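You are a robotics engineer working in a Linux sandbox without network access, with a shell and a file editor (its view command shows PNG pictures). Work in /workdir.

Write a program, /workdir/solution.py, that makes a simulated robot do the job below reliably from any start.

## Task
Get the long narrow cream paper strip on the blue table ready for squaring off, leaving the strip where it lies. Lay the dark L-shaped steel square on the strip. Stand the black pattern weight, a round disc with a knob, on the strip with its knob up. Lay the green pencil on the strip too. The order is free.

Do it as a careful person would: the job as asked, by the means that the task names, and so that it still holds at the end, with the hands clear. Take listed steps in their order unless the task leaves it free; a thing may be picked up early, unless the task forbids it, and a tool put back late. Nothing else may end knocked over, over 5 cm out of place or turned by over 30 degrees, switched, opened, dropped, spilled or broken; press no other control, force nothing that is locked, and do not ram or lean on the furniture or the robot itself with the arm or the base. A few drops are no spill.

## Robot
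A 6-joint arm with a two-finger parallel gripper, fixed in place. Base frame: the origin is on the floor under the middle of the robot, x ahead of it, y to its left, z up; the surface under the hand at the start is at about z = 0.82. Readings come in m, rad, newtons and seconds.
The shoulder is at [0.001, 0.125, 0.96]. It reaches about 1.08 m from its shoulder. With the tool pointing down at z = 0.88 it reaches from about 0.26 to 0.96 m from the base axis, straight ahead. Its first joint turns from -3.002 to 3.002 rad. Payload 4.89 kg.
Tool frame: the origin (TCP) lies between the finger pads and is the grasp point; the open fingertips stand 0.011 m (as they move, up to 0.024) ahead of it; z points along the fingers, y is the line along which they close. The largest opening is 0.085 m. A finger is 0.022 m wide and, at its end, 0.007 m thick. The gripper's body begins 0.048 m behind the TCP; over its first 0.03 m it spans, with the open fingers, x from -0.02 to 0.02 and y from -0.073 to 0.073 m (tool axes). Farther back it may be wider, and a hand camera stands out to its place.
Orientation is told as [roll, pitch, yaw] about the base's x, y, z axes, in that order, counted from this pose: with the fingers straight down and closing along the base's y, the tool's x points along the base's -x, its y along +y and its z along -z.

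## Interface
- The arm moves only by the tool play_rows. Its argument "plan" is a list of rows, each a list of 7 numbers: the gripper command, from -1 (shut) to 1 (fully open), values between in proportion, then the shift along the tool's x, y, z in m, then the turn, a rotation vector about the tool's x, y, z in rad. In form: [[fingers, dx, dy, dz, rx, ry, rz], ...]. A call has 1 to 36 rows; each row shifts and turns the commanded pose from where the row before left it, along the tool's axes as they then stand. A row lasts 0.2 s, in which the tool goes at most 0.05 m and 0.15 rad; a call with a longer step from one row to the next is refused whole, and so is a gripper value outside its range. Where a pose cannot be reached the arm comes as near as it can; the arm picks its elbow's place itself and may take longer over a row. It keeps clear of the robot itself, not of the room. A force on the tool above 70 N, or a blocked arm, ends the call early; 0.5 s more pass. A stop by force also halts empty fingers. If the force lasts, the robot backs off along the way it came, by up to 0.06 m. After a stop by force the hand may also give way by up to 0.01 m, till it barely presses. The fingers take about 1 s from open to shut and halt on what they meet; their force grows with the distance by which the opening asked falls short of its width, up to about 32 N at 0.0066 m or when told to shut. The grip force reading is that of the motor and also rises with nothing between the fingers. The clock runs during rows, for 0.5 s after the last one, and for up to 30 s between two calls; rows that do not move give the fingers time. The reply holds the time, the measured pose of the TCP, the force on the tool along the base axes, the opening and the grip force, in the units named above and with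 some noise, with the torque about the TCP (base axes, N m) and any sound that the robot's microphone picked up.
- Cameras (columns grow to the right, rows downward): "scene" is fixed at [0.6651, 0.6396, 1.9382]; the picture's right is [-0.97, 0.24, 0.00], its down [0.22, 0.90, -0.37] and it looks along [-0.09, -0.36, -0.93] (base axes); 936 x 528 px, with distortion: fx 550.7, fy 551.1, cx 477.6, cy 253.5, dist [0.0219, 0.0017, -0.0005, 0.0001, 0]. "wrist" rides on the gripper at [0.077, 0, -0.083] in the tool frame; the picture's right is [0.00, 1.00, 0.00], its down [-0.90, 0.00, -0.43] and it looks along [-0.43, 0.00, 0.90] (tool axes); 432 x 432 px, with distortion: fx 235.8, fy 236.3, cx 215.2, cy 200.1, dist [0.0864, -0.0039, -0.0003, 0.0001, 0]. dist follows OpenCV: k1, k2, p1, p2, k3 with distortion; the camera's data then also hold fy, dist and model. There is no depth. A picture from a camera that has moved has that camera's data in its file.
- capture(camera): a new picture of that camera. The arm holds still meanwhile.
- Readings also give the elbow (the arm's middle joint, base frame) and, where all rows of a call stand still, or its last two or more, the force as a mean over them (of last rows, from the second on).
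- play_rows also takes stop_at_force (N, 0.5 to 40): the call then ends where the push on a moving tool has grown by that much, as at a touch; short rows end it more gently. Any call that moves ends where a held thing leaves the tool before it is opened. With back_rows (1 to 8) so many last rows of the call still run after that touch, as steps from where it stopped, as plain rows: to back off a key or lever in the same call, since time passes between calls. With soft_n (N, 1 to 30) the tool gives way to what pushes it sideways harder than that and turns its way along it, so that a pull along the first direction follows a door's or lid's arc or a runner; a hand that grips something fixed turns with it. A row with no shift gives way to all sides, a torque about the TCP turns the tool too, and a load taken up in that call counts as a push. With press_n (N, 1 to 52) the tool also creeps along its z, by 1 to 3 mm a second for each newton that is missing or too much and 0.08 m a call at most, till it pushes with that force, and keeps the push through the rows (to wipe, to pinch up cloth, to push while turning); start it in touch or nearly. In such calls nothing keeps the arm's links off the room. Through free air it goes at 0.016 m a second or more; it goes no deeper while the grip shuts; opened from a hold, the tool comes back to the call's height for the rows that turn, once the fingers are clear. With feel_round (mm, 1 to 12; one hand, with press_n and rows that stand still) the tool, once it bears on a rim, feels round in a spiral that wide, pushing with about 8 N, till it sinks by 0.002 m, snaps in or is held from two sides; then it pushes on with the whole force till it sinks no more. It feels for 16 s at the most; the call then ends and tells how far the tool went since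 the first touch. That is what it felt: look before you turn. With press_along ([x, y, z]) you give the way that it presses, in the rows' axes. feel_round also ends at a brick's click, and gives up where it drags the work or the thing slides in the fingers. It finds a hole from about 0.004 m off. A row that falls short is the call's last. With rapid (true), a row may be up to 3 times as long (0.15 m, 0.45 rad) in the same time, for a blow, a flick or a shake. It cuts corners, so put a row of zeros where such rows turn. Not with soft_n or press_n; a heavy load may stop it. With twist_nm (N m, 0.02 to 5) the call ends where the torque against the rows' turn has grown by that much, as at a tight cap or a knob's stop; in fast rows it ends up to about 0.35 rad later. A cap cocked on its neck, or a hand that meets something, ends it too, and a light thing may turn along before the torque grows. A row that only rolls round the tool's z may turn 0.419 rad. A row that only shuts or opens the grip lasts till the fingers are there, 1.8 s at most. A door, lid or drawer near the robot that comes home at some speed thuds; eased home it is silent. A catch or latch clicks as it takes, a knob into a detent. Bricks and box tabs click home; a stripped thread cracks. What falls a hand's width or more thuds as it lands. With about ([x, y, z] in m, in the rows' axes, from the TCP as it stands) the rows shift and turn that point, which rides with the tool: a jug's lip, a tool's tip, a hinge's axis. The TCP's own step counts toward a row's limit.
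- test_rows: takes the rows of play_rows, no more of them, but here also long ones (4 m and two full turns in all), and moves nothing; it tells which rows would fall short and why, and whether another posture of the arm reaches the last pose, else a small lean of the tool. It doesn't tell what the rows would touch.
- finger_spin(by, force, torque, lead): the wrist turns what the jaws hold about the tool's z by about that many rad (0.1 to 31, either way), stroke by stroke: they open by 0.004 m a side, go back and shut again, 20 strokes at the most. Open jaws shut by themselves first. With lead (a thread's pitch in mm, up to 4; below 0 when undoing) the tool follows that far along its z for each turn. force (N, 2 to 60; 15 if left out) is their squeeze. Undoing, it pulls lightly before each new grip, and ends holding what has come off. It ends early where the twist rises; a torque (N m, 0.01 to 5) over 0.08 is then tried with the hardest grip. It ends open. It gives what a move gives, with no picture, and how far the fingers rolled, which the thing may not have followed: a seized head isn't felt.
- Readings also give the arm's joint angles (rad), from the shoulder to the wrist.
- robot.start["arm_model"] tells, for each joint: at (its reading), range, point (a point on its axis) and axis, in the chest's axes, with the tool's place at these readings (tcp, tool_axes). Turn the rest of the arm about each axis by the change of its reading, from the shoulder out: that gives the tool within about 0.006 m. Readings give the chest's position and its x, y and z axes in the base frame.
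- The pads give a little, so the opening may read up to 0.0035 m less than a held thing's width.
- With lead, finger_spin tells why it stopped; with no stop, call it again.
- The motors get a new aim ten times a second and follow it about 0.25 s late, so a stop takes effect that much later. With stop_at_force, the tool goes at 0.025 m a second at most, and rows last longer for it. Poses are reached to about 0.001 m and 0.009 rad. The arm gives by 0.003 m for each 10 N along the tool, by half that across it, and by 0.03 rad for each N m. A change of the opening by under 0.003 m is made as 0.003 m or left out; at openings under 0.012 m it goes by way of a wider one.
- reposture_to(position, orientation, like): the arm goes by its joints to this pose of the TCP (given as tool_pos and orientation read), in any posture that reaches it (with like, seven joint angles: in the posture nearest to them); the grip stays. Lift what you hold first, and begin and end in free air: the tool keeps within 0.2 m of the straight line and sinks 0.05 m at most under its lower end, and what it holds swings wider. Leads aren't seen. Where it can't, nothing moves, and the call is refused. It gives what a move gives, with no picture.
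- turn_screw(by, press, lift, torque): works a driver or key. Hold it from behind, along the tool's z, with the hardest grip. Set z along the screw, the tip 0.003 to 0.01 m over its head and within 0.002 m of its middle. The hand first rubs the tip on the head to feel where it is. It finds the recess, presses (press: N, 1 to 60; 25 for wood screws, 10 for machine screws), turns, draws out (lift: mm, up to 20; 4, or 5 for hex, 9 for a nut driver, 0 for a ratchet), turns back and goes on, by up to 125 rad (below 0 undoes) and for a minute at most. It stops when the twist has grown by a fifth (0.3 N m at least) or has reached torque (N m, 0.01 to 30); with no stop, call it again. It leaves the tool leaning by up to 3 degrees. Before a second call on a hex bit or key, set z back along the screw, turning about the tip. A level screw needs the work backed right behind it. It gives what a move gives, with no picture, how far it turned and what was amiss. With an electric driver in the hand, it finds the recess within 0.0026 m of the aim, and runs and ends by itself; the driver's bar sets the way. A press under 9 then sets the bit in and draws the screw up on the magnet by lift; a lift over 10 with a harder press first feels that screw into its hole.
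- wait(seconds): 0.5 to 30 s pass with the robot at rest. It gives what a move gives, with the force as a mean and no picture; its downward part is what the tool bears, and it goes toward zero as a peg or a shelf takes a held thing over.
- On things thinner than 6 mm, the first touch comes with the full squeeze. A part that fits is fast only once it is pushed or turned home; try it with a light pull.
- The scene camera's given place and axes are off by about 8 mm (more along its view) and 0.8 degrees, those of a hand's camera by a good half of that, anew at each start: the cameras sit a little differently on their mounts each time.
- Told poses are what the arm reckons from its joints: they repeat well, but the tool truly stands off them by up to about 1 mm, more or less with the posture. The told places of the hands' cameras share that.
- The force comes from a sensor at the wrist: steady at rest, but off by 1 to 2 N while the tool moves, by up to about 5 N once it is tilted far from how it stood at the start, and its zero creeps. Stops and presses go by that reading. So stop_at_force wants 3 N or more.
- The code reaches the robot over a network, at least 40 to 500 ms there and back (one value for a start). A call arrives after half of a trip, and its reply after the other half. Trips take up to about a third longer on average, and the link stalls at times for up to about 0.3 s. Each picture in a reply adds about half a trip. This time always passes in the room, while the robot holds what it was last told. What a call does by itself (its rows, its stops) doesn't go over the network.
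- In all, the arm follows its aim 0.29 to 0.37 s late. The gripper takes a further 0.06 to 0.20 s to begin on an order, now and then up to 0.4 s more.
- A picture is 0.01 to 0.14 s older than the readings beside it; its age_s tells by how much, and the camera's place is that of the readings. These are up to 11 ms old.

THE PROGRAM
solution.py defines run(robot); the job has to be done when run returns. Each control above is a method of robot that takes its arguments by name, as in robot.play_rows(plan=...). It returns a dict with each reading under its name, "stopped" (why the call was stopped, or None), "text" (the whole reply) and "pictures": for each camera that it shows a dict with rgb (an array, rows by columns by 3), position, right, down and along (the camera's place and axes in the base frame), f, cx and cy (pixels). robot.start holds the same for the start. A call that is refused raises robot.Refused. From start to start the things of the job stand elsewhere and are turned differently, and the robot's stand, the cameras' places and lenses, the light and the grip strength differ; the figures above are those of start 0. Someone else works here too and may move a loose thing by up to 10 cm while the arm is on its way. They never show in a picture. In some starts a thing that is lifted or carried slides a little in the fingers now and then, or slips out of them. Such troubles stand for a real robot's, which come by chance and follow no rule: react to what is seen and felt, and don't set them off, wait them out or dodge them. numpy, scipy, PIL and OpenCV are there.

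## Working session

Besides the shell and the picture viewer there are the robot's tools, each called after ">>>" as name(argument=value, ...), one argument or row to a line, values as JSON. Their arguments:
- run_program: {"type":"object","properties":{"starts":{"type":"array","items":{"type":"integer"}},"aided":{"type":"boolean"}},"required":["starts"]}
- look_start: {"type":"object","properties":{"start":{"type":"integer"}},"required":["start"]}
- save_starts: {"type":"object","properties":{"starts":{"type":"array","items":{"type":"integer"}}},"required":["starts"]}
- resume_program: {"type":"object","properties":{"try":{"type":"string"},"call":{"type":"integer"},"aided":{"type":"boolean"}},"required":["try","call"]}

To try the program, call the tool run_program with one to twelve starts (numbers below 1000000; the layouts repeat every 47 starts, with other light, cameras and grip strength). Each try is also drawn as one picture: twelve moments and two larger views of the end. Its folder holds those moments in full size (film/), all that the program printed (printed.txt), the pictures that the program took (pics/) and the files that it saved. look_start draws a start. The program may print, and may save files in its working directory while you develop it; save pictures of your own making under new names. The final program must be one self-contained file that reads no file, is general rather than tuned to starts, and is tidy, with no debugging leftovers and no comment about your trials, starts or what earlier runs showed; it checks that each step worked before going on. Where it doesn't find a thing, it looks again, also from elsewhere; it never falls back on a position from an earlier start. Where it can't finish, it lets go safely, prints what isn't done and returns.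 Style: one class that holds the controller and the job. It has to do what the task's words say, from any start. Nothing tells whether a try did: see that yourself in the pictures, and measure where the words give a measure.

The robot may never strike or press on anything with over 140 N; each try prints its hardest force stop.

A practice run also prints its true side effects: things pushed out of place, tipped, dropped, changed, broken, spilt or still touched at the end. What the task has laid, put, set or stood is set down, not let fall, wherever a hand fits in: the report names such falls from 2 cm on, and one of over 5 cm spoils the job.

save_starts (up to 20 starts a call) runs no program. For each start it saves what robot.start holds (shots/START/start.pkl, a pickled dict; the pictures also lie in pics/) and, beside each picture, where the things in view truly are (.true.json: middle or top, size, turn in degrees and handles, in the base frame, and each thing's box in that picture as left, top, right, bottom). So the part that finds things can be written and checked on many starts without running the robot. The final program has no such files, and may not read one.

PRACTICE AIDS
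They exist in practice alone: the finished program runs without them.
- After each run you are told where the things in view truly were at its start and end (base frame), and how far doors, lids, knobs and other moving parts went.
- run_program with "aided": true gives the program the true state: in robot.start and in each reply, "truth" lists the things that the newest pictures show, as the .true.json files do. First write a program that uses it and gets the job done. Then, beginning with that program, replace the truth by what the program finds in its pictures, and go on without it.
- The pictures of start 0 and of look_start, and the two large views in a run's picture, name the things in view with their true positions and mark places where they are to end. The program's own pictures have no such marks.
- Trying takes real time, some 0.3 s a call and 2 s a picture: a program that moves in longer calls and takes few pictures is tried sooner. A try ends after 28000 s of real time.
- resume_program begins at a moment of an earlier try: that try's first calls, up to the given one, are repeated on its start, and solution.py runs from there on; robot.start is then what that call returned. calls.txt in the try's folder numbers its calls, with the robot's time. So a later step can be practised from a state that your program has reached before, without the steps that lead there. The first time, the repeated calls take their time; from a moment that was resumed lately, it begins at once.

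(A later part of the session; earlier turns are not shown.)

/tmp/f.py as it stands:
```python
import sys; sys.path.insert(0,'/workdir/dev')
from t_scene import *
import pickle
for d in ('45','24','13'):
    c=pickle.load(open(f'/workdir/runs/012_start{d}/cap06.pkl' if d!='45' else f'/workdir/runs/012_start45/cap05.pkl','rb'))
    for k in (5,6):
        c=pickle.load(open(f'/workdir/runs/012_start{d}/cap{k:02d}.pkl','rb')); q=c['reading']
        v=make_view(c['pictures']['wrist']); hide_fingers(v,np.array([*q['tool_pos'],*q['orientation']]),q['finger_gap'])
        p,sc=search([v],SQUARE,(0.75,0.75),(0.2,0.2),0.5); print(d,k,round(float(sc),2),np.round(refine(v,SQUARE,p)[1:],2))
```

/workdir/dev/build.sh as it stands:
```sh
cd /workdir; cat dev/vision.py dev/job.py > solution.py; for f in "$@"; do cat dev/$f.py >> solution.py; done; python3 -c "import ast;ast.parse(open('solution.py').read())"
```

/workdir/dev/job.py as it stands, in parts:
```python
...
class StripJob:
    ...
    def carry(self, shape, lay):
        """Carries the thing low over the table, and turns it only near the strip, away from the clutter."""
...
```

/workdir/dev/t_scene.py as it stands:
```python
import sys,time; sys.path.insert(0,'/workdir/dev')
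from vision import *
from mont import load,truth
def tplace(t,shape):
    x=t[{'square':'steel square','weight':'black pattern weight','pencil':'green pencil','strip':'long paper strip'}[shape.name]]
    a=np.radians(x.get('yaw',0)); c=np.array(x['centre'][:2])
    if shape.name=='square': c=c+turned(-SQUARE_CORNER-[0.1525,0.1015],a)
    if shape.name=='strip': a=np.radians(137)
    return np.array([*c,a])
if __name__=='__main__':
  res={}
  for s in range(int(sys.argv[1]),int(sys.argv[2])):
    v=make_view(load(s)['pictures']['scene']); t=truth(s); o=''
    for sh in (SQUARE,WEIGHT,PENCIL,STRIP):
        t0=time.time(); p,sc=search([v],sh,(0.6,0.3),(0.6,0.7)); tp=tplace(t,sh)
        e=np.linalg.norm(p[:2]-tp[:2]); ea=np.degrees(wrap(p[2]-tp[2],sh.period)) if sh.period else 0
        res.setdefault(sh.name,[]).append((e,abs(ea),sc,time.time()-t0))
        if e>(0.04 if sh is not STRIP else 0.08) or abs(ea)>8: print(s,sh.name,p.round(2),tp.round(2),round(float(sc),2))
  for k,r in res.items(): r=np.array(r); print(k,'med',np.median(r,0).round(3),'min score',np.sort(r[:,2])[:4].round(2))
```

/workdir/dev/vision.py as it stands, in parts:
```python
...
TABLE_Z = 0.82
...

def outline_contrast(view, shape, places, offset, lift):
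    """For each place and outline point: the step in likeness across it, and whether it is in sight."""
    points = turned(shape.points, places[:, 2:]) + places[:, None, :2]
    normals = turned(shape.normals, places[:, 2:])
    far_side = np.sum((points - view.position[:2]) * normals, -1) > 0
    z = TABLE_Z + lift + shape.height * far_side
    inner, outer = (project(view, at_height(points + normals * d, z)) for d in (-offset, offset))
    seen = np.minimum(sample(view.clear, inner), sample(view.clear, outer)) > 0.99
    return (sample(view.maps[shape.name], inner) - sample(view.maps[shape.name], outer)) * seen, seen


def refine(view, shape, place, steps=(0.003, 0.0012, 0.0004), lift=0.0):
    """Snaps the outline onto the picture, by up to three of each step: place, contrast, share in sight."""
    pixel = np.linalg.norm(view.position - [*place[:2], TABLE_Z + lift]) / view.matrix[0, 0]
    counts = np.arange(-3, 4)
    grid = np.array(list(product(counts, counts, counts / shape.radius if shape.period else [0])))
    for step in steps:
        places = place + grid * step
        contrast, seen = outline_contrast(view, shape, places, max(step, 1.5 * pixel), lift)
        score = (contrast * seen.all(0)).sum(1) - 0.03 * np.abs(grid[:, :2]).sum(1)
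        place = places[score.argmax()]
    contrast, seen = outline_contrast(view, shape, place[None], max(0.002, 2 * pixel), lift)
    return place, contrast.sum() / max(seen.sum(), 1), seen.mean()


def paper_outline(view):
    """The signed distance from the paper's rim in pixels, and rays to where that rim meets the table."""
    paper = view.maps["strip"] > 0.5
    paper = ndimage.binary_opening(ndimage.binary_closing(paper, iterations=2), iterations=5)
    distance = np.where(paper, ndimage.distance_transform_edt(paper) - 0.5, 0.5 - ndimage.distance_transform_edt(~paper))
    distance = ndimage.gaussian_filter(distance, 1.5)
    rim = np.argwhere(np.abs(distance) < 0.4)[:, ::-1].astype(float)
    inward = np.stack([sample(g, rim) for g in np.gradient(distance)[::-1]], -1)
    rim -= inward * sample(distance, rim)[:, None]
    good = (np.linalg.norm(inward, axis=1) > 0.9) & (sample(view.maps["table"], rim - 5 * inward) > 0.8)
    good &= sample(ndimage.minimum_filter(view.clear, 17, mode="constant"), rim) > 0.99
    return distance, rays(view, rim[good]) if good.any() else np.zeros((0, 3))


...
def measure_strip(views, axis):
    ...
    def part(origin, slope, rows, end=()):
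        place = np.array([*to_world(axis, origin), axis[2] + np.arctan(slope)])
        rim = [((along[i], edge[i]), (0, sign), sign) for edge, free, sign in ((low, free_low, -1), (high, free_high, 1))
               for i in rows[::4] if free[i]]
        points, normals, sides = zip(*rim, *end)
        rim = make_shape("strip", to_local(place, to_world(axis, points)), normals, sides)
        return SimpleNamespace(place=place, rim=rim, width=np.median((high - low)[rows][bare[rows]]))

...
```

```bash
cd /workdir && cat dev/job.py
```

```text
# ------------------------------------------------------------------ the job

class StripJob:
    """Moves the arm, looks, and brings each thing to a bare part of the strip."""

    ORDER = (WEIGHT, SQUARE, PENCIL)
    ATTEMPTS = 16
    MIN_SCORE = {"strip": 0.25, "square": 0.35, "weight": 0.6, "pencil": 0.35}
    GRIP_WIDTH = {"square": 0.035, "weight": 0.031, "pencil": 0.008}
    GRIP_OPENING = {"square": 0.043, "weight": 0.06, "pencil": 0.024}
    PINCH_PRESS = 0.0065    # the arm's give at about 15 N, which keeps both fingertips down beside the square

    def __init__(self, robot):
        self.robot = robot
        self.reading = robot.start
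        self.opening = FULL_OPENING
        self.mount = np.zeros(6)
        self.scene = make_view(robot.start["pictures"]["scene"])
        self.parts = None
        self.places = {}

    # ---- moving

    @property
    def pose(self):
        pose = np.array([*self.reading["tool_pos"], *self.reading["orientation"]], float)
        joints = self.reading["joint angles"]
        pose[5] = joints[0] - joints[-1] + wrap(pose[5] - joints[0] + joints[-1])
        return pose

    def play(self, rows, **options):
        """Runs rows of shifts and turns at the present opening; False if they were stopped."""
        fingers = 2 * self.opening / FULL_OPENING - 1
        for first in range(0, len(rows), 36):
            plan = [[float(value) for value in (fingers, *row)] for row in rows[first:first + 36]]
            self.reading = self.robot.play_rows(plan=plan, **options)
            if self.reading["stopped"]:
                return False
        return True

    def move(self, *goals, step=0.04, turn=0.12, **options):
        """Goes through the poses in straight lines, at most `step` and `turn` a row."""
        path = [self.pose]
        for goal in goals:
            start = path[-1]
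            count = max(np.linalg.norm((goal - start)[:3]) / step, np.abs(goal - start)[3:].sum() / turn)
            path += [drawn_in(pose) for pose in np.linspace(start, goal, int(count) + 2)[1:]]
        rows = []
        for a, b in zip(path, path[1:]):
            axes = tool_axes(a)
            row = np.append((b - a)[:3] @ axes, Rotation.from_matrix(axes.T @ tool_axes(b)).as_rotvec())
            pieces = int(np.linalg.norm(row[:3]) / 0.049) + 1
            rows += [row / pieces] * pieces
        return self.play(rows, **options)

    def set_fingers(self, opening):
        self.opening = opening
        self.play(np.zeros((2, 6)))

    def lift(self, height):
        return self.move(raised(self.pose, height), step=0.004)

    def feel_down(self, depth):
        """Sinks slowly by up to `depth`; True if the hand or what it holds met something."""
        return not self.move(raised(self.pose, -depth), step=0.002, stop_at_force=4)

    def rise(self):
        """Goes straight up until the fingers are above everything on the table."""
        pose = self.pose
        if pose[2] < TABLE_Z + 0.1:
            self.move(raised(pose, TABLE_Z + 0.11 - pose[2]), step=0.025)

    # ---- looking

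    def hand_view(self):
        view = remounted(make_view(self.robot.capture(camera="wrist")["pictures"]["wrist"]), self.mount)
        hide_fingers(view, self.pose, self.reading["finger_gap"])
        return view

    def look_at(self, point, height=0.4, yaw=None):
        """A picture from above with `point` in the part that the fingers leave free."""
        yaw = heading(point) if yaw is None else yaw
        for lean in np.arange(0, 0.75, 0.1):
            pose = np.array([0, 0, 0, 0, -lean, yaw])
            sight = tool_axes(pose) @ (-0.14, 0, 0.99)
            pose = pose_with(CAMERA, (*point[:2], TABLE_Z) + sight * height / sight[2], *pose[3:])
            if reachable(pose):
                break
        self.rise()
        self.opening = FULL_OPENING
        self.move(pose)
        return self.hand_view()

    def overviews(self):
        """Ever fresher and wider looks at the table, for as long as the caller wants more."""
        yield [self.scene]
        for direction in (1.4, -0.6):
            self.rise()
            self.move(np.array([*SHOULDER[:2] + 0.42 * unit(direction), TABLE_Z + 0.35, 0, 0, direction]))
            self.scene = make_view(self.robot.capture(camera="scene")["pictures"]["scene"])
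            yield [self.scene]
        yield [self.look_at(SHOULDER[:2] + distance * unit(direction), 0.5)
               for direction in (-0.3, 0.3, 0.9, 1.5) for distance in (0.6, 0.9)]

    def survey_strip(self):
        """Finds the strip's bare parts, and from the same pictures how the hand camera sits."""
        for overview in self.overviews():
            axis, score = search(overview, STRIP, *WORK_AREA)
            if score < self.MIN_SCORE["strip"]:
                continue
            across = heading(axis) + wrap(axis[2] + np.pi / 2 - heading(axis), np.pi)
            ends = sorted(to_world(axis, [(-0.3, 0), (0.3, 0)]), key=heading, reverse=True)
            views = [self.look_at(end, 0.42, across) for end in ends]
            axis, score = search(views, STRIP, axis[:2], (0.15, 0.15))
            if score < self.MIN_SCORE["strip"]:
                continue
            views += [self.look_at(ends[1], height, heading(ends[1]) + swing)
                      for height, swing in ((0.3, 1.6), (0.25, 0.2), (0.3, -1.3))]
            correction = mount_error(views)
            self.parts = measure_strip([remounted(view, correction) for view in views], axis)
            if self.parts:
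                self.mount = correction
                return True
        return False

    def part_for(self, shape):
        return self.parts["short" if shape is WEIGHT else "long"]

    def follow_strip(self, part, view):
        """Keeps the place of a part of the strip up to date, from as much of its rim as the things leave in sight."""
        for shape in self.ORDER:
            if self.places.get(shape.name) is not None:
                hide_thing(view, shape, self.places[shape.name])
        place, contrast, seen = refine(view, part.rim, part.place)
        if seen > 0.25 and contrast < 0.4:
            place, _ = search([view], part.rim, part.place[:2], (0.12, 0.12))
            place, contrast, seen = refine(view, part.rim, place, steps=(0.006, 0.002, 0.0007))
        if seen > 0.25 and contrast > 0.7 and abs(wrap(place[2] - part.place[2])) < 0.6:
            part.place = place

    def inspect(self, shape, guess):
        """Looks for the thing round `guess` with the hand camera: its exact place, or None."""
        middle = SQUARE_MIDDLE / 2 if shape is SQUARE else (0, 0)
        for _ in range(3):
            view = self.look_at(to_world(guess, middle))
            place, score = search([view], shape, guess[:2], (0.16, 0.16), strictness=0.5)
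            if score < self.MIN_SCORE[shape.name] / 2:
                return None
            place, contrast, seen = refine(view, shape, place)
            if seen > 0.9 and np.linalg.norm(to_world(place, middle) - to_world(guess, middle)) < 0.06:
                if score < self.MIN_SCORE[shape.name] or contrast < 0.4:
                    return None
                self.places[shape.name] = place
                self.follow_strip(self.part_for(shape), view)
                return place
            guess = place
        return None

    def locate(self, shape):
        """Looks where the thing was last, then all over the table: its place, or None."""
        place = self.places.get(shape.name)
        if place is not None:
            place = self.inspect(shape, place)
        if place is None:
            for overview in self.overviews():
                guess, score = search(overview, shape, *WORK_AREA)
                place = self.inspect(shape, guess) if score > self.MIN_SCORE[shape.name] / 2 else None
                if place is not None:
                    break
        self.places[shape.name] = place
        return place

    # ---- where things belong

    def goal(self, shape):
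        """The weight goes on one bare part. On the other, the square's long arm follows the free edge,
        its short arm crosses the strip, and the pencil lies in the angle."""
        part = self.part_for(shape)
        spot = (0, 0)
        if shape is SQUARE:
            overhang = np.clip(SQUARE_MIDDLE[1] - SQUARE_CORNER[1] + 0.01 - part.width, 0, 0.01)
            spot = (0.015, -overhang) - SQUARE_CORNER
        elif shape is PENCIL:
            spot = (0.15, 0.057)
        return np.array([*to_world(part.place, spot), part.place[2]])

    def lies_well(self, shape, place):
        goal = self.goal(shape)
        if shape is SQUARE:
            part = self.part_for(shape)
            middle, *arm = to_local(part.place, to_world(place, [SQUARE_MIDDLE, (-0.1, 0), (0.18, 0)]))
            return (abs(to_local(goal, place[:2])[0]) < 0.025 and 0 < middle[1] < part.width - 0.004
                    and all(0 < y < 0.025 for _, y in arm) and abs(wrap(place[2] - goal[2])) < 0.1)
        half = PENCIL_LENGTH / 2 if shape is PENCIL else 0
        ends = to_local(goal, to_world(place, [(-half, 0), (half, 0)]))
        return abs(ends[:, 0].mean()) < 0.02 and np.abs(ends[:, 1]).max() < 0.01

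    # ---- taking and laying

    def grip_pose(self, shape, place, opening, roll, pitch, yaw):
        """The hand round the knob, or with its lowest fingertip corner on the table beside a flat thing."""
        if shape is WEIGHT:
            return pose_with((0, 0, 0.005), (*place[:2], KNOB_Z), roll, pitch, yaw)
        corner = -0.011 * np.clip(pitch / 0.2, -1, 1)
        pose = pose_with((corner, 0, 0.023), (*place[:2], TABLE_Z), roll, pitch, yaw)
        pose[2] = TABLE_Z + tip_depth(pose, opening)
        return pose

    def plan_grip(self, shape, place):
        """The best opening and poses for taking and laying the thing that the arm reaches, or None.

        Upright fingertips ride over the thin square, so it is pinched at a slant. Leaning also lengthens
        the reach, and for that the pencil may be taken askew: it lines up with the closing pads."""
        goal = self.goal(shape)
        if shape is WEIGHT:
            place, goal = (np.array([*p[:2], heading(p)]) for p in (place, goal))
        swing = wrap(goal[2] - place[2], shape.period or 2 * np.pi)
        leans = (0.4, 0.3, 0.5, 0.2, 0.6, 0.7) if shape is SQUARE else (0, 0.2, 0.3, 0.4, 0.5, 0.6, 0.7)
        skews, rolls = ((0, -0.3, 0.3, -0.6, 0.6), (0, -0.15, 0.15)) if shape is PENCIL else ((0,), (0,))
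        yaws = wrap(place[2]) + np.pi * np.arange(-2, 3)

        def cost(option):
            lean, sign, skew, roll, yaw, turn = option
            return (0.1 * leans.index(lean) + abs(skew) + 3 * abs(roll) + 0.2 * abs(turn)
                    + 0.01 * abs(yaw - heading(place)) - 0.001 * sign)

        options = product(leans, (1, -1), skews, rolls, yaws, (swing, swing - np.copysign(shape.period, swing)))
        for lean, sign, skew, roll, yaw, turn in sorted(options, key=cost):
            opening = self.GRIP_OPENING[shape.name] + 0.045 * abs(skew)
            take = self.grip_pose(shape, place, opening, roll, sign * lean, yaw + skew)
            lay = self.grip_pose(shape, goal, opening, roll, sign * lean, yaw + turn)
            if reachable(take) and reachable(raised(take, 0.03)) and reachable(lay):
                return SimpleNamespace(opening=opening, take=take, lay=lay)
        return None

    def holds(self, shape):
        return abs(self.reading["finger_gap"] - self.GRIP_WIDTH[shape.name]) < 0.004

    def take(self, shape, place, plan, check):
        """Comes down round the thing and shuts the fingers; with `check`, only if it is still there."""
        self.opening = plan.opening
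        self.move(raised(plan.take, 0.12), raised(plan.take, 0.05))
        if not self.move(raised(plan.take, 0.008), step=0.005, stop_at_force=5):
            return False
        if check and refine(self.hand_view(), shape, place, steps=(0.0007,))[1] < 0.25:
            return False
        if shape is WEIGHT:
            self.move(plan.take, step=0.004, stop_at_force=5)
            self.set_fingers(0)
        elif self.feel_down(0.012) and self.pose[2] > plan.take[2] + 0.005:
            return False
        elif shape is PENCIL:
            self.lift(0.0007)
            self.set_fingers(0)
        else:
            self.lift(-self.PINCH_PRESS)
            self.set_fingers(0)
            self.lift(self.PINCH_PRESS)
        return self.holds(shape)

    def carry(self, shape, lay):
        """Carries the thing low over the table, and turns it only near the strip, away from the clutter."""
        if not self.lift(CARRY_HEIGHT) or not self.holds(shape):
            return False
        start, end = self.pose, raised(lay, CARRY_HEIGHT + 0.001)
        distance = np.linalg.norm(end[:2] - start[:2])
        path = [end]
        if distance > 0.22:
            path.insert(0, np.append(end[:3] + (start - end)[:3] * 0.2 / distance, start[3:]))
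        return self.move(*path, step=0.02, turn=0.09) and self.holds(shape)

    def let_go(self, shape):
        """Sets down whatever is in the fingers, and opens them."""
        if self.reading["finger_gap"] > 0.004 and self.feel_down(CARRY_HEIGHT + 0.008):
            self.lift(0.0007)
        self.set_fingers(self.GRIP_OPENING[shape.name])

    def transfer(self, shape, place, plan, check):
        """One attempt to bring the thing to its goal; notes where to look for it next."""
        if self.take(shape, place, plan, check):
            self.carry(shape, plan.lay)
            pose = self.pose
            turn = pose[5] - plan.take[5]
            self.places[shape.name] = np.array([*pose[:2] + turned(place[:2] - plan.take[:2], turn), place[2] + turn])
        if self.opening == 0:
            self.let_go(shape)
        self.rise()

    def draw_closer(self, shape, place):
        """Drags a flat thing that lies beyond the grip a little toward its goal, with the fingertips on its top."""
        inset = 0.012 if shape is SQUARE else 0.004
        spots = sorted(to_world(place, shape.points - inset * shape.normals),
                       key=lambda spot: np.linalg.norm(spot - place[:2]) + np.linalg.norm(spot - SHOULDER[:2]) / 10)
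        poses = (pose_with((0.011, 0, fingertip(0)), (*spot, TABLE_Z + shape.height), 0, -0.7, heading(spot))
                 for spot in spots)
        pose = next((pose for pose in poses if reachable(pose)), None)
        if pose is None:
            return False
        shift = self.goal(shape)[:2] - place[:2]
        shift *= 0.03 / np.linalg.norm(shift)
        self.opening = 0
        self.move(raised(pose, 0.12), raised(pose, 0.06))
        if self.move(raised(pose, 0.008), step=0.005, stop_at_force=5) and self.feel_down(0.014):
            self.lift(-0.003)
            self.move(self.pose + (*shift, 0, 0, 0, 0), step=0.008)
        self.rise()
        self.opening = FULL_OPENING
        return True

    def settle(self, shape):
        """Works on one thing until it is seen to lie well: (whether it does, whether it was handled)."""
        previous = None
        for attempt in range(self.ATTEMPTS + 1):
            place = self.locate(shape)
            if place is None or self.lies_well(shape, place):
                return place is not None, attempt > 0
            if attempt == self.ATTEMPTS:
                break
            plan = self.plan_grip(shape, place)
            if plan:
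                self.transfer(shape, place, plan, check=previous is None or np.hypot(*(place - previous)[:2]) > 0.004)
            elif shape is WEIGHT or not self.draw_closer(shape, place):
                break
            previous = place
        return False, True

    def run(self):
        undone = [shape.name for shape in self.ORDER]
        try:
            if not self.survey_strip():
                print("The paper strip was not found.")
            for _ in range(3 if self.parts else 0):
                results = {shape.name: self.settle(shape) for shape in self.ORDER}
                undone = [name for name, (done, _) in results.items() if not done]
                if not any(handled for _, handled in results.values()):
                    break
        except self.robot.Refused as refusal:
            print("The robot refused a call:", refusal)
            if self.opening == 0:
                self.let_go(WEIGHT)
        self.rise()
        print("Not on the strip: " + ", ".join(undone) if undone else "Weight, square and pencil are on the strip.")


def run(robot):
    StripJob(robot).run()
```

View /workdir/start0/pics/000_scene.png

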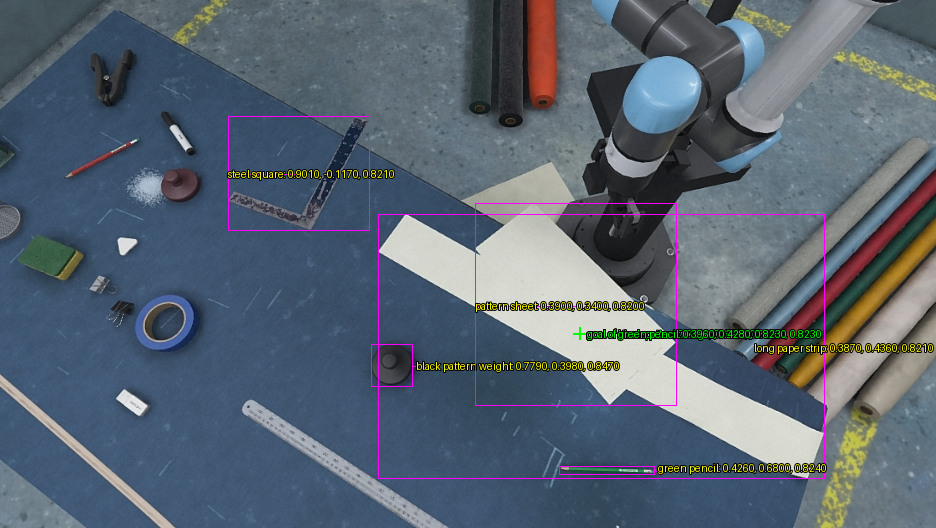

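```bash
cd /workdir && ls runs | tail -30 && cat dev/tail.py && cat dev/t_false.py && cat shots/0/pics/*scene.true.json 2>/dev/null | head -80; ls shots/0 shots/0/*
```

```text
012_start45
012_start46
012_start5
012_start7
013_start0
013_start24
013_start45
014_start45
015_start24
016_start24
017_start0
017_start26
017_start3
017_start45
017_start46
017_start9
018_start12
018_start29
019_start48
019_start49
019_start51
019_start52
019_start53
019_start54
019_start55
019_start57
019_start58
019_start59
019_start60
019_start61


import pickle as _pk
_NAMES={'square':'steel square','weight':'black pattern weight','pencil':'green pencil','strip':'long paper strip'}
class Dev(StripJob):
    n=0; tr={}; L=[]
    def log(s,*a):
        t=' '.join(str(np.round(x,3).tolist()) if isinstance(x,(np.ndarray,float,np.floating)) else str(x) for x in a)
        open('log.txt','a').write('%5.1f %s\n'%(s.reading['time_s'],t))
    def hand_view(s):
        cap=s.robot.capture; box={}
        class R:
            def capture(_,camera): box['r']=cap(camera=camera); return box['r']
        real=s.robot; s.robot=R()
        try: v=StripJob.hand_view(s)
        finally: s.robot=real
        r=box['r']
        for t in r.get('truth',[]): s.tr[t['name']]=t
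        _pk.dump(dict(pic=r['pictures']['wrist'],pose=s.pose,gap=s.reading['finger_gap'],mount=s.mount,truth=dict(s.tr)),open(f'cap{s.n:02d}.pkl','wb')); s.n+=1
        return v
    def play(s,rows,**o):
        ok=StripJob.play(s,rows,**o)
        if not ok: s.log('   stop',s.pose,'gap',s.reading['finger_gap'],s.reading['stopped'][:70])
        return ok
    def survey_strip(s):
        r=StripJob.survey_strip(s); s.log('survey',r,s.mount*1000,*[x for p in (s.parts or {}).values() for x in (p.place,p.width)]); return r
    def locate(s,sh):
        p=StripJob.locate(s,sh); t=s.tr.get(_NAMES[sh.name]); e=''
        if p is not None and t:
            a=np.radians(t.get('yaw',0)); c=np.array(t['centre'][:2])
            if sh is SQUARE: c=c-turned(SQUARE_MIDDLE,a)
            e=np.round(to_local(np.array([*c,a]),p[:2])*1000,1)
        if p is None: s.log('locate',sh.name,None)
        else:
            g=s.goal(sh); s.log('locate',sh.name,'cap',s.n-1,p,'err',e,'off',np.round(to_local(g,p[:2])*1000),round(float(np.degrees(wrap(p[2]-g[2],sh.period or 1e-9))),1),s.lies_well(sh,p))
        return p
    def plan_grip(s,sh,p):
        r=StripJob.plan_grip(s,sh,p); s.log('  plan',*((r.take,r.lay) if r else [None])); return r
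    def draw_closer(s,sh,p): s.L.append('drag'); return StripJob.draw_closer(s,sh,p)
    def take(s,sh,p,g,c):
        r=StripJob.take(s,sh,p,g,c); s.log('  take',r,'dz',round((s.pose[2]-g.take[2])*1000,1),'gap',s.reading['finger_gap'],'F',s.reading['wrist_force']); s.L.append(sh.name[0]+('' if r else '?')); return r
    def carry(s,sh,lay):
        r=StripJob.carry(s,sh,lay); s.log('  carry',r,'gap',s.reading['finger_gap'],'F',s.reading['wrist_force'])
        if not r: s.L[-1]+='!'
        elif 'truth' in s.robot.start:
            for t in s.robot.capture(camera='wrist')['truth']:
                if t['name']==_NAMES[sh.name]:
                    s.log('  held',t.get('tilt'),t.get('foot_top_z'))
                    if t.get('tilt') or t['foot_top_z'][0]<0.83: s.L[-1]+='(%s,%s)'%(t.get('tilt'),t['foot_top_z'][0])
        return r
_search,_refine=search,refine
def search(views,shape,*a,**k):
    r=_search(views,shape,*a,**k); _J.log('     search',shape.name,len(views),r[0],float(r[1])); return r
def refine(view,shape,place,*a,**k):
    r=_refine(view,shape,place,*a,**k); _J.log('     refine',shape.name,np.round(to_local(place,r[0][:2])*1000,1),float(r[1]),float(r[2])); return r
def run(robot):
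    global _J
    _J=Dev(robot); _J.run(); print(' '.join(_J.L))
from t_scene import *
res={}
for s in range(0,60,2):
    t=truth(s)
    for sh in (SQUARE,WEIGHT,PENCIL,STRIP):
        v=make_view(load(s)['pictures']['scene']); tp=tplace(t,sh)
        px=project(v,at_height(to_world(tp,sh.points+sh.normals*0.03),0.82)); cv2.fillConvexPoly(v.clear,cv2.convexHull(px.astype('i4')),0)
        p,sc=search([v],sh,(0.6,0.3),(0.6,0.7)); res.setdefault(sh.name,[]).append((round(float(sc),2),s,*p[:2].round(2).tolist()))
for k,r in res.items(): print(k,sorted(r)[::-1][:5])
{"time_s": 0.0, "things": [{"name": "steel square", "centre": [0.901, -0.117, 0.821], "size": [0.305, 0.203, 0.002], "yaw": -124.0, "tilt": 0, "foot_top_z": [0.82, 0.822], "box": [228, 116, 369, 230]}, {"name": "long paper strip", "centre": [0.387, 0.436, 0.821], "corners": [[0.766, 0.15, 0.82], [0.078, 0.775, 0.837], [0.013, 0.711, 0.836], [0.691, 0.074, 0.82]], "top_z": 0.837, "own_corners": [[0.013, 0.711, 0.836], [0.691, 0.074, 0.82], [0.766, 0.15, 0.82], [0.109, 0.755, 0.821]], "lies_open": 1.0, "box": [378, 214, 824, 478]}, {"name": "black pattern weight", "centre": [0.779, 0.398, 0.847], "size": [0.08, 0.08, 0.054], "yaw": -58.0, "tilt": 0, "foot_top_z": [0.82, 0.874], "box": [371, 344, 412, 386]}, {"name": "green pencil", "centre": [0.426, 0.68, 0.824], "size": [0.176, 0.008, 0.007], "yaw": -15.0, "tilt": 0, "foot_top_z": [0.82, 0.827], "box": [559, 466, 654, 474]}, {"name": "pattern sheet", "centre": [0.39, 0.34, 0.82], "corners": [[0.381, 0.571, 0.82], [0.212, 0.485, 0.82], [0.406, 0.112, 0.816], [0.561, 0.191, 0.82]], "top_z": 0.821, "own_corners": [[0.212, 0.485, 0.82], [0.406, 0.112, 0.816], [0.561, 0.191, 0.82], [0.381, 0.571, 0.82]], "lies_open": 1.0, "box": [475, 203, 676, 405]}]}shots/0/start.pkl

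shots/0:
pics
start.pkl

shots/0/pics:
000_scene.json
000_scene.png
000_scene.true.json
000_wrist.json
000_wrist.png
000_wrist.true.json
```

```bash
cd /workdir && cp dev/vision.py dev/vision_v2.py && cp dev/job.py dev/job_v2.py && python3 - <<'EOF'
import re
v=open('dev/vision.py').read()
v=v.replace("def outline_contrast(view, shape, places, offset, lift):","def outline_contrast(view, shape, places, offset):")
v=v.replace("z = TABLE_Z + lift + shape.height * far_side","z = TABLE_Z + shape.height * far_side")
v=v.replace("def refine(view, shape, place, steps=(0.003, 0.0012, 0.0004), lift=0.0):","def refine(view, shape, place, steps=(0.003, 0.0012, 0.0004)):")
v=v.replace("[*place[:2], TABLE_Z + lift]","[*place[:2], TABLE_Z]")
v=v.replace("max(step, 1.5 * pixel), lift)","max(step, 1.5 * pixel))")
v=v.replace("max(0.002, 2 * pixel), lift)","max(0.002, 2 * pixel))")
v=v.replace("""    distance = np.where(paper, ndimage.distance_transform_edt(paper) - 0.5, 0.5 - ndimage.distance_transform_edt(~paper))
    distance = ndimage.gaussian_filter(distance, 1.5)
""","""    depth = ndimage.distance_transform_edt
    distance = ndimage.gaussian_filter(np.where(paper, depth(paper) - 0.5, 0.5 - depth(~paper)), 1.5)
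""")
v=v.replace("""        rim = [((along[i], edge[i]), (0, sign), sign) for edge, free, sign in ((low, free_low, -1), (high, free_high, 1))
               for i in rows[::4] if free[i]]
""","""        edges = (low, free_low, -1), (high, free_high, 1)
        rim = [((along[i], edge[i]), (0, sign), sign) for edge, free, sign in edges for i in rows[::4] if free[i]]
""")
open('dev/vision.py','w').write(v)
j=open('dev/job.py').read()
j=j.replace('''    GRIP_WIDTH = {''','''    MIN_CONTRAST = 0.47
    GRIP_WIDTH = {''')
j=j.replace("or contrast < 0.4:\n                    return None","or contrast < self.MIN_CONTRAST:\n                    return None")
j=j.replace('''        """Keeps the place of a part of the strip up to date, from as much of its rim as the things leave in sight."""''','''        """Keeps the place of a part of the strip up to date, from what is in sight of its rim."""''')
j=j.replace('''            self.carry(shape, plan.lay)
            pose = self.pose
''','''            if not self.carry(shape, plan.lay):
                print(f"The {shape.name} slipped or was stopped on the way.")
            pose = self.pose
''')
open('dev/job.py','w').write(j)
EOF
printf '\n\n' > /tmp/x; tail -c 50 dev/vision.py | od -c | tail -3; sh dev/build.sh; awk 'length>120{print FILENAME": "FNR": "length}' solution.py; grep -n "lift" solution.py | head -20; python3 -m pyflakes solution.py 2>&1 | head; sed -n 383,396p solution.py
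grep -h "refine" runs/017*/log.txt runs/019*/log.txt 2>/dev/null | head -3; find runs/019_start48 -name 'log.txt'
```

```text
0000040   (   v   i   e   w   .   c   l   e   a   r   ,       7   )  \n
0000060  \n  \n
0000062
451:    def lift(self, height):
644:            self.lift(0.0007)
647:            self.lift(-self.PINCH_PRESS)
649:            self.lift(self.PINCH_PRESS)
654:        if not self.lift(CARRY_HEIGHT) or not self.holds(shape):
666:            self.lift(0.0007)
696:            self.lift(-0.003)
python3.13: No module named pyflakes
    link = list(product((-0.022, 0.022), (gap / 2 - 0.002, 0.08), (tip - 0.036, -0.055)))
    body = list(product((-0.03, 0.032), (-0.08, 0.08), (-0.046, -0.06)))
    for box, side in product((pad, link, body), (1, -1)):
        pixels = project(view, pose[:3] + (np.array(box) * (1, side, 1)) @ tool_axes(pose).T)
        cv2.fillConvexPoly(view.clear, cv2.convexHull(pixels.astype("i4")), 0)
    view.clear = ndimage.minimum_filter(view.clear, 7)


# ------------------------------------------------------------------ the job

class StripJob:
    """Moves the arm, looks, and brings each thing to a bare part of the strip."""

    ORDER = (WEIGHT, SQUARE, PENCIL)
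 20.3      refine weight [-1.6, 0.0] 0.979 1.0
 20.3      refine strip [0.0, -0.0] 0.0 0.0
 24.7      refine weight [0.0, 0.0] 0.0 0.688
runs/019_start48/log.txt
```

>>> run_program(
  starts=[1002,1003,1004,1005,1006,1007,1008,1009,1010,1011,1012,1014],
)

```text
start 1002: the program ran to its end; ended at 170 s after 71 calls; force stops 0; side effects: none; picture: runs/020_start1002/film.png
truly, at the start (base frame, m): steel square middle [0.937, -0.053, 0.821], turned -49.0 degrees; long paper strip middle [0.458, 0.365, 0.821], its own corners [[0.084, 0.64, 0.836], [0.762, 0.004, 0.82], [0.837, 0.079, 0.82], [0.18, 0.685, 0.821]], 100% lying open; black pattern weight middle [0.786, 0.261, 0.847], turned -5.0 degrees; green pencil middle [0.526, 0.705, 0.824], turned -35.0 degrees; pattern sheet middle [0.461, 0.269, 0.82], its own corners [[0.283, 0.414, 0.82], [0.477, 0.041, 0.816], [0.632, 0.12, 0.82], [0.452, 0.5, 0.82]], 100% lying open
truly, at the end (base frame, m): steel square middle [0.651, 0.127, 0.821], turned 137.0 degrees; long paper strip middle [0.458, 0.365, 0.821], its own corners [[0.083, 0.64, 0.836], [0.762, 0.004, 0.82], [0.837, 0.079, 0.82], [0.179, 0.684, 0.821]], 100% lying open; black pattern weight middle [0.287, 0.528, 0.847], turned 41.0 degrees; green pencil middle [0.691, 0.144, 0.824], turned -45.0 degrees; pattern sheet middle [0.461, 0.269, 0.82], its own corners [[0.283, 0.414, 0.82], [0.477, 0.041, 0.816], [0.632, 0.12, 0.82], [0.452, 0.5, 0.82]], 100% lying open
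Weight, square and pencil are on the strip.

start 1003: the program ran to its end; ended at 181 s after 93 calls; force stops 0; side effects: none; picture: runs/020_start1003/film.png
truly, at the start (base frame, m): steel square middle [0.985, 0.113, 0.821], turned -47.0 degrees; long paper strip middle [0.387, 0.436, 0.821], its own corners [[0.013, 0.711, 0.836], [0.691, 0.075, 0.82], [0.766, 0.15, 0.82], [0.108, 0.755, 0.821]], 100% lying open; black pattern weight middle [0.909, 0.46, 0.847], turned -134.0 degrees; green pencil middle [0.714, 0.528, 0.824], turned -153.0 degrees
truly, at the end (base frame, m): steel square middle [0.58, 0.199, 0.821], turned 137.0 degrees; long paper strip middle [0.387, 0.436, 0.821], its own corners [[0.012, 0.711, 0.836], [0.692, 0.076, 0.82], [0.767, 0.151, 0.82], [0.108, 0.756, 0.821]], 100% lying open; black pattern weight middle [0.215, 0.597, 0.847], turned -115.0 degrees; green pencil middle [0.617, 0.217, 0.824], turned 137.0 degrees; pattern sheet middle [0.39, 0.34, 0.82], its own corners [[0.212, 0.485, 0.82], [0.406, 0.112, 0.816], [0.561, 0.191, 0.82], [0.381, 0.571, 0.82]], 100% lying open
truly, parts that move: black binder clip arm turns from 0 (shut) to 30 (open) degrees: -0 at the start, -0 to -0 on the way, -0 at the end; silver binder clip arm turns from 0 (shut) to 30 (open) degrees: -0 at the start, -0 to -0 on the way, -0 at the end
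The weight slipped or was stopped on the way.
The square slipped or was stopped on the way.
Weight, square and pencil are on the strip.

start 1004: the program ran to its end; ended at 123 s after 64 calls; force stops 0; side effects: none; picture: runs/020_start1004/film.png
truly, at the start (base frame, m): steel square middle [0.937, 0.024, 0.821], turned 34.0 degrees; long paper strip middle [0.422, 0.4, 0.821], its own corners [[0.048, 0.675, 0.836], [0.726, 0.039, 0.82], [0.802, 0.114, 0.82], [0.144, 0.72, 0.821]], 100% lying open; black pattern weight middle [0.793, 0.424, 0.847], turned 76.0 degrees; green pencil middle [0.487, 0.566, 0.824], turned -31.0 degrees
truly, at the end (base frame, m): steel square middle [0.614, 0.163, 0.821], turned 137.0 degrees; long paper strip middle [0.422, 0.4, 0.821], its own corners [[0.048, 0.676, 0.836], [0.726, 0.039, 0.82], [0.801, 0.114, 0.82], [0.144, 0.72, 0.821]], 100% lying open; black pattern weight middle [0.251, 0.563, 0.847], turned 116.0 degrees; green pencil middle [0.654, 0.179, 0.824], turned -45.0 degrees; pattern sheet middle [0.425, 0.304, 0.82], its own corners [[0.248, 0.449, 0.82], [0.441, 0.077, 0.816], [0.596, 0.155, 0.82], [0.417, 0.535, 0.82]], 100% lying open
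truly, parts that move: black binder clip arm turns from 0 (shut) to 30 (open) degrees: -0 at the start, -0 to -0 on the way, -0 at the end; silver binder clip arm turns from 0 (shut) to 30 (open) degrees: -0 at the start, -0 to -0 on the way, -0 at the end
Weight, square and pencil are on the strip.

start 1005: the program ran to its end; ended at 150 s after 66 calls; force stops 0; side effects: none; picture: runs/020_start1005/film.png
truly, at the start (base frame, m): steel square middle [0.776, 0.302, 0.821], turned 123.0 degrees; long paper strip middle [0.352, 0.4, 0.821], its own corners [[-0.022, 0.675, 0.836], [0.656, 0.039, 0.82], [0.731, 0.114, 0.82], [0.073, 0.72, 0.821]], 100% lying open; black pattern weight middle [0.526, 0.52, 0.847], turned -165.0 degrees; green pencil middle [0.446, 0.726, 0.824], turned 9.0 degrees; pattern sheet middle [0.355, 0.304, 0.82], its own corners [[0.177, 0.449, 0.82], [0.37, 0.077, 0.816], [0.525, 0.155, 0.82], [0.346, 0.535, 0.82]], 100% lying open
truly, at the end (base frame, m): steel square middle [0.543, 0.162, 0.821], turned 137.0 degrees; long paper strip middle [0.352, 0.4, 0.821], its own corners [[-0.023, 0.676, 0.836], [0.656, 0.039, 0.82], [0.731, 0.114, 0.82], [0.073, 0.72, 0.821]], 100% lying open; black pattern weight middle [0.179, 0.562, 0.847], turned -133.0 degrees; green pencil middle [0.583, 0.179, 0.824], turned -43.0 degrees; pattern sheet middle [0.355, 0.304, 0.82], its own corners [[0.177, 0.449, 0.82], [0.371, 0.077, 0.816], [0.526, 0.156, 0.82], [0.346, 0.535, 0.82]], 100% lying open
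truly, parts that move: black binder clip arm turns from 0 (shut) to 30 (open) degrees: -0 at the start, -0 to -0 on the way, -0 at the end
Weight, square and pencil are on the strip.

start 1006: the program ran to its end; ended at 126 s after 70 calls; force stops 0; side effects: none; picture: runs/020_start1006/film.png
truly, at the start (base frame, m): steel square middle [0.944, -0.003, 0.821], turned -169.0 degrees; long paper strip middle [0.387, 0.365, 0.821], its own corners [[0.013, 0.64, 0.836], [0.691, 0.004, 0.82], [0.766, 0.079, 0.82], [0.109, 0.685, 0.821]], 100% lying open; black pattern weight middle [0.7, 0.552, 0.847], turned 41.0 degrees; green pencil middle [0.466, 0.665, 0.824], turned 26.0 degrees; pink marking chalk middle [0.459, 0.816, 0.823], turned -45.0 degrees; pattern sheet middle [0.39, 0.269, 0.82], its own corners [[0.212, 0.414, 0.82], [0.406, 0.041, 0.816], [0.561, 0.12, 0.82], [0.381, 0.5, 0.82]], 100% lying open
truly, at the end (base frame, m): steel square middle [0.579, 0.126, 0.821], turned 137.0 degrees; long paper strip middle [0.387, 0.365, 0.821], its own corners [[0.013, 0.64, 0.836], [0.691, 0.004, 0.82], [0.766, 0.079, 0.82], [0.109, 0.685, 0.821]], 100% lying open; black pattern weight middle [0.215, 0.527, 0.847], turned 75.0 degrees; green pencil middle [0.62, 0.145, 0.824], turned -45.0 degrees; pattern sheet middle [0.39, 0.269, 0.82], its own corners [[0.212, 0.414, 0.82], [0.406, 0.041, 0.816], [0.561, 0.12, 0.82], [0.381, 0.5, 0.82]], 100% lying open
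truly, parts that move: black binder clip arm turns from 0 (shut) to 30 (open) degrees: -0 at the start, -0 to -0 on the way, -0 at the end; silver binder clip arm turns from 0 (shut) to 30 (open) degrees: -0 at the start, -0 to -0 on the way, -0 at the end
Weight, square and pencil are on the strip.

start 1007: the program ran to its end; ended at 286 s after 174 calls; force stops 0; side effects: none; picture: runs/020_start1007/film.png
truly, at the start (base frame, m): steel square middle [0.98, 0.036, 0.821], turned 52.0 degrees; long paper strip middle [0.493, 0.4, 0.821], its own corners [[0.119, 0.675, 0.836], [0.797, 0.039, 0.82], [0.872, 0.114, 0.82], [0.215, 0.72, 0.821]], 100% lying open; black pattern weight middle [0.852, 0.409, 0.847], turned 19.0 degrees; green pencil middle [0.522, 0.677, 0.824], turned 102.0 degrees; pattern sheet middle [0.496, 0.304, 0.82], its own corners [[0.318, 0.449, 0.82], [0.512, 0.077, 0.816], [0.667, 0.155, 0.82], [0.488, 0.535, 0.82]], 100% lying open
truly, at the end (base frame, m): steel square middle [0.866, 0.147, 0.821], turned 52.0 degrees; long paper strip middle [0.493, 0.4, 0.821], its own corners [[0.119, 0.676, 0.836], [0.798, 0.04, 0.82], [0.873, 0.115, 0.82], [0.215, 0.72, 0.821]], 100% lying open; black pattern weight middle [0.321, 0.56, 0.847], turned 57.0 degrees; green pencil middle [0.725, 0.179, 0.824], turned 135.0 degrees; pattern sheet middle [0.496, 0.304, 0.82], its own corners [[0.318, 0.449, 0.82], [0.512, 0.077, 0.816], [0.667, 0.156, 0.82], [0.488, 0.535, 0.82]], 100% lying open
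truly, parts that move: black binder clip arm turns from 0 (shut) to 30 (open) degrees: -0 at the start, -0 to -0 on the way, -0 at the end; silver binder clip arm turns from 0 (shut) to 30 (open) degrees: -0 at the start, -0 to -0 on the way, -0 at the end
The square slipped or was stopped on the way.
The square slipped or was stopped on the way.
The pencil slipped or was stopped on the way.
Not on the strip: square

start 1008: the program ran to its end; ended at 158 s after 79 calls; force stops 0; side effects: none; picture: runs/020_start1008/film.png
truly, at the start (base frame, m): steel square middle [1.042, -0.027, 0.821], turned -8.0 degrees; long paper strip middle [0.458, 0.365, 0.821], its own corners [[0.084, 0.64, 0.836], [0.762, 0.004, 0.82], [0.837, 0.079, 0.82], [0.18, 0.685, 0.821]], 100% lying open; black pattern weight middle [0.75, 0.549, 0.847], turned 19.0 degrees; green pencil middle [0.643, 0.661, 0.824], turned -9.0 degrees; pattern sheet middle [0.461, 0.269, 0.82], its own corners [[0.283, 0.414, 0.82], [0.477, 0.041, 0.816], [0.632, 0.12, 0.82], [0.452, 0.5, 0.82]], 100% lying open
truly, at the end (base frame, m): steel square middle [0.65, 0.129, 0.821], turned 136.0 degrees; long paper strip middle [0.458, 0.365, 0.821], its own corners [[0.083, 0.64, 0.836], [0.762, 0.004, 0.82], [0.837, 0.079, 0.82], [0.179, 0.685, 0.821]], 100% lying open; black pattern weight middle [0.287, 0.525, 0.847], turned 47.0 degrees; green pencil middle [0.69, 0.142, 0.824], turned -44.0 degrees; pattern sheet middle [0.461, 0.269, 0.82], its own corners [[0.283, 0.414, 0.82], [0.477, 0.041, 0.816], [0.632, 0.12, 0.82], [0.452, 0.5, 0.82]], 100% lying open
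truly, parts that move: black binder clip arm turns from 0 (shut) to 30 (open) degrees: -0 at the start, -0 to -0 on the way, -0 at the end; silver binder clip arm turns from 0 (shut) to 30 (open) degrees: -0 at the start, -0 to -0 on the way, -0 at the end
The pencil slipped or was stopped on the way.
Weight, square and pencil are on the strip.

start 1009: the program ran to its end; ended at 177 s after 99 calls; force stops 0; side effects: none; picture: runs/020_start1009/film.png
truly, at the start (base frame, m): steel square middle [1.039, 0.038, 0.821], turned -20.0 degrees; long paper strip middle [0.458, 0.436, 0.821], its own corners [[0.084, 0.711, 0.836], [0.762, 0.074, 0.82], [0.837, 0.15, 0.82], [0.18, 0.755, 0.821]], 100% lying open; black pattern weight middle [0.804, 0.301, 0.847], turned -69.0 degrees; green pencil middle [0.536, 0.734, 0.824], turned 1.0 degrees; pattern sheet middle [0.461, 0.34, 0.82], its own corners [[0.283, 0.485, 0.82], [0.477, 0.112, 0.816], [0.632, 0.191, 0.82], [0.452, 0.571, 0.82]], 100% lying open
truly, at the end (base frame, m): steel square middle [0.646, 0.2, 0.821], turned 136.0 degrees; long paper strip middle [0.458, 0.435, 0.821], its own corners [[0.083, 0.711, 0.836], [0.761, 0.074, 0.82], [0.836, 0.149, 0.82], [0.179, 0.755, 0.821]], 100% lying open; black pattern weight middle [0.286, 0.596, 0.847], turned -41.0 degrees; green pencil middle [0.686, 0.215, 0.824], turned -45.0 degrees; pattern sheet middle [0.461, 0.339, 0.82], its own corners [[0.283, 0.485, 0.82], [0.476, 0.112, 0.816], [0.631, 0.191, 0.82], [0.452, 0.57, 0.82]], 100% lying open
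truly, parts that move: black binder clip arm turns from 0 (shut) to 30 (open) degrees: -0 at the start, -0 to -0 on the way, -0 at the end
The weight slipped or was stopped on the way.
The square slipped or was stopped on the way.
The square slipped or was stopped on the way.
Weight, square and pencil are on the strip.

start 1010: the program ran to its end; ended at 142 s after 65 calls; force stops 0; side effects: none; picture: runs/020_start1010/film.png
truly, at the start (base frame, m): steel square middle [1.119, 0.05, 0.821], turned -36.0 degrees; long paper strip middle [0.493, 0.4, 0.821], its own corners [[0.119, 0.675, 0.836], [0.797, 0.039, 0.82], [0.872, 0.115, 0.82], [0.215, 0.72, 0.821]], 100% lying open; black pattern weight middle [0.834, 0.304, 0.847], turned 111.0 degrees; green pencil middle [0.666, 0.509, 0.824], turned -179.0 degrees
truly, at the end (base frame, m): steel square middle [0.683, 0.164, 0.821], turned 137.0 degrees; long paper strip middle [0.493, 0.4, 0.821], its own corners [[0.118, 0.676, 0.836], [0.797, 0.039, 0.82], [0.872, 0.115, 0.82], [0.214, 0.72, 0.821]], 100% lying open; black pattern weight middle [0.324, 0.563, 0.847], turned 153.0 degrees; green pencil middle [0.725, 0.177, 0.824], turned 136.0 degrees; pattern sheet middle [0.496, 0.304, 0.82], its own corners [[0.318, 0.449, 0.82], [0.512, 0.077, 0.816], [0.667, 0.156, 0.82], [0.487, 0.535, 0.82]], 100% lying open
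truly, parts that move: black binder clip arm turns from 0 (shut) to 30 (open) degrees: -0 at the start, -0 to -0 on the way, -0 at the end; silver binder clip arm turns from 0 (shut) to 30 (open) degrees: -0 at the start, -0 to -0 on the way, -0 at the end
Weight, square and pencil are on the strip.

start 1011: the program ran to its end; ended at 140 s after 65 calls; force stops 0; side effects: none; picture: runs/020_start1011/film.png
truly, at the start (base frame, m): steel square middle [0.923, -0.063, 0.821], turned -66.0 degrees; long paper strip middle [0.458, 0.436, 0.821], its own corners [[0.083, 0.711, 0.836], [0.762, 0.075, 0.82], [0.837, 0.15, 0.82], [0.179, 0.755, 0.821]], 100% lying open; black pattern weight middle [0.767, 0.389, 0.847], turned -52.0 degrees; green pencil middle [0.887, 0.543, 0.824], turned -66.0 degrees; pattern sheet middle [0.461, 0.34, 0.82], its own corners [[0.283, 0.485, 0.82], [0.476, 0.112, 0.816], [0.631, 0.191, 0.82], [0.452, 0.571, 0.82]], 100% lying open
truly, at the end (base frame, m): steel square middle [0.65, 0.197, 0.821], turned 136.0 degrees; long paper strip middle [0.457, 0.436, 0.821], its own corners [[0.083, 0.711, 0.836], [0.762, 0.075, 0.82], [0.837, 0.15, 0.82], [0.179, 0.756, 0.821]], 100% lying open; black pattern weight middle [0.289, 0.596, 0.847], turned -12.0 degrees; green pencil middle [0.688, 0.217, 0.824], turned -43.0 degrees; pattern sheet middle [0.461, 0.34, 0.82], its own corners [[0.283, 0.485, 0.82], [0.476, 0.112, 0.816], [0.631, 0.191, 0.82], [0.452, 0.571, 0.82]], 100% lying open
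Weight, square and pencil are on the strip.

start 1012: the program ran to its end; ended at 123 s after 64 calls; force stops 0; side effects: none; picture: runs/020_start1012/film.png
truly, at the start (base frame, m): steel square middle [0.91, -0.183, 0.821], turned -159.0 degrees; long paper strip middle [0.387, 0.365, 0.821], its own corners [[0.013, 0.64, 0.836], [0.691, 0.004, 0.82], [0.766, 0.079, 0.82], [0.109, 0.685, 0.821]], 100% lying open; black pattern weight middle [0.718, 0.385, 0.847], turned 133.0 degrees; green pencil middle [0.539, 0.431, 0.824], turned 134.0 degrees; pattern sheet middle [0.39, 0.269, 0.82], its own corners [[0.212, 0.414, 0.82], [0.406, 0.041, 0.816], [0.561, 0.12, 0.82], [0.381, 0.5, 0.82]], 100% lying open
truly, at the end (base frame, m): steel square middle [0.578, 0.125, 0.821], turned 136.0 degrees; long paper strip middle [0.387, 0.365, 0.821], its own corners [[0.013, 0.64, 0.836], [0.691, 0.004, 0.82], [0.766, 0.079, 0.82], [0.109, 0.685, 0.821]], 100% lying open; green pencil middle [0.622, 0.142, 0.824], turned 136.0 degrees; pattern sheet middle [0.39, 0.269, 0.82], its own corners [[0.212, 0.414, 0.82], [0.406, 0.041, 0.816], [0.561, 0.12, 0.82], [0.381, 0.5, 0.82]], 100% lying open
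truly, parts that move: black binder clip arm turns from 0 (shut) to 30 (open) degrees: -0 at the start, -0 to -0 on the way, -0 at the end; silver binder clip arm turns from 0 (shut) to 30 (open) degrees: -0 at the start, -0 to -0 on the way, -0 at the end
Weight, square and pencil are on the strip.

start 1014: the program ran to its end; ended at 137 s after 64 calls; force stops 0; side effects: none; picture: runs/020_start1014/film.png
truly, at the start (base frame, m): steel square middle [0.846, -0.079, 0.821], turned -135.0 degrees; long paper strip middle [0.422, 0.4, 0.821], its own corners [[0.048, 0.675, 0.836], [0.726, 0.039, 0.82], [0.801, 0.115, 0.82], [0.144, 0.72, 0.821]], 100% lying open; black pattern weight middle [0.733, 0.581, 0.847], turned -136.0 degrees; green pencil middle [0.567, 0.66, 0.824], turned 156.0 degrees; pattern sheet middle [0.425, 0.304, 0.82], its own corners [[0.247, 0.449, 0.82], [0.441, 0.077, 0.816], [0.596, 0.156, 0.82], [0.417, 0.535, 0.82]], 100% lying open
truly, at the end (base frame, m): steel square middle [0.615, 0.165, 0.821], turned 136.0 degrees; long paper strip middle [0.422, 0.4, 0.821], its own corners [[0.048, 0.676, 0.836], [0.726, 0.039, 0.82], [0.802, 0.114, 0.82], [0.144, 0.72, 0.821]], 100% lying open; black pattern weight middle [0.25, 0.562, 0.847], turned -104.0 degrees; green pencil middle [0.655, 0.177, 0.824], turned 138.0 degrees; pattern sheet middle [0.425, 0.304, 0.82], its own corners [[0.247, 0.449, 0.82], [0.441, 0.077, 0.816], [0.596, 0.156, 0.82], [0.417, 0.535, 0.82]], 100% lying open
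Weight, square and pencil are on the strip.
```

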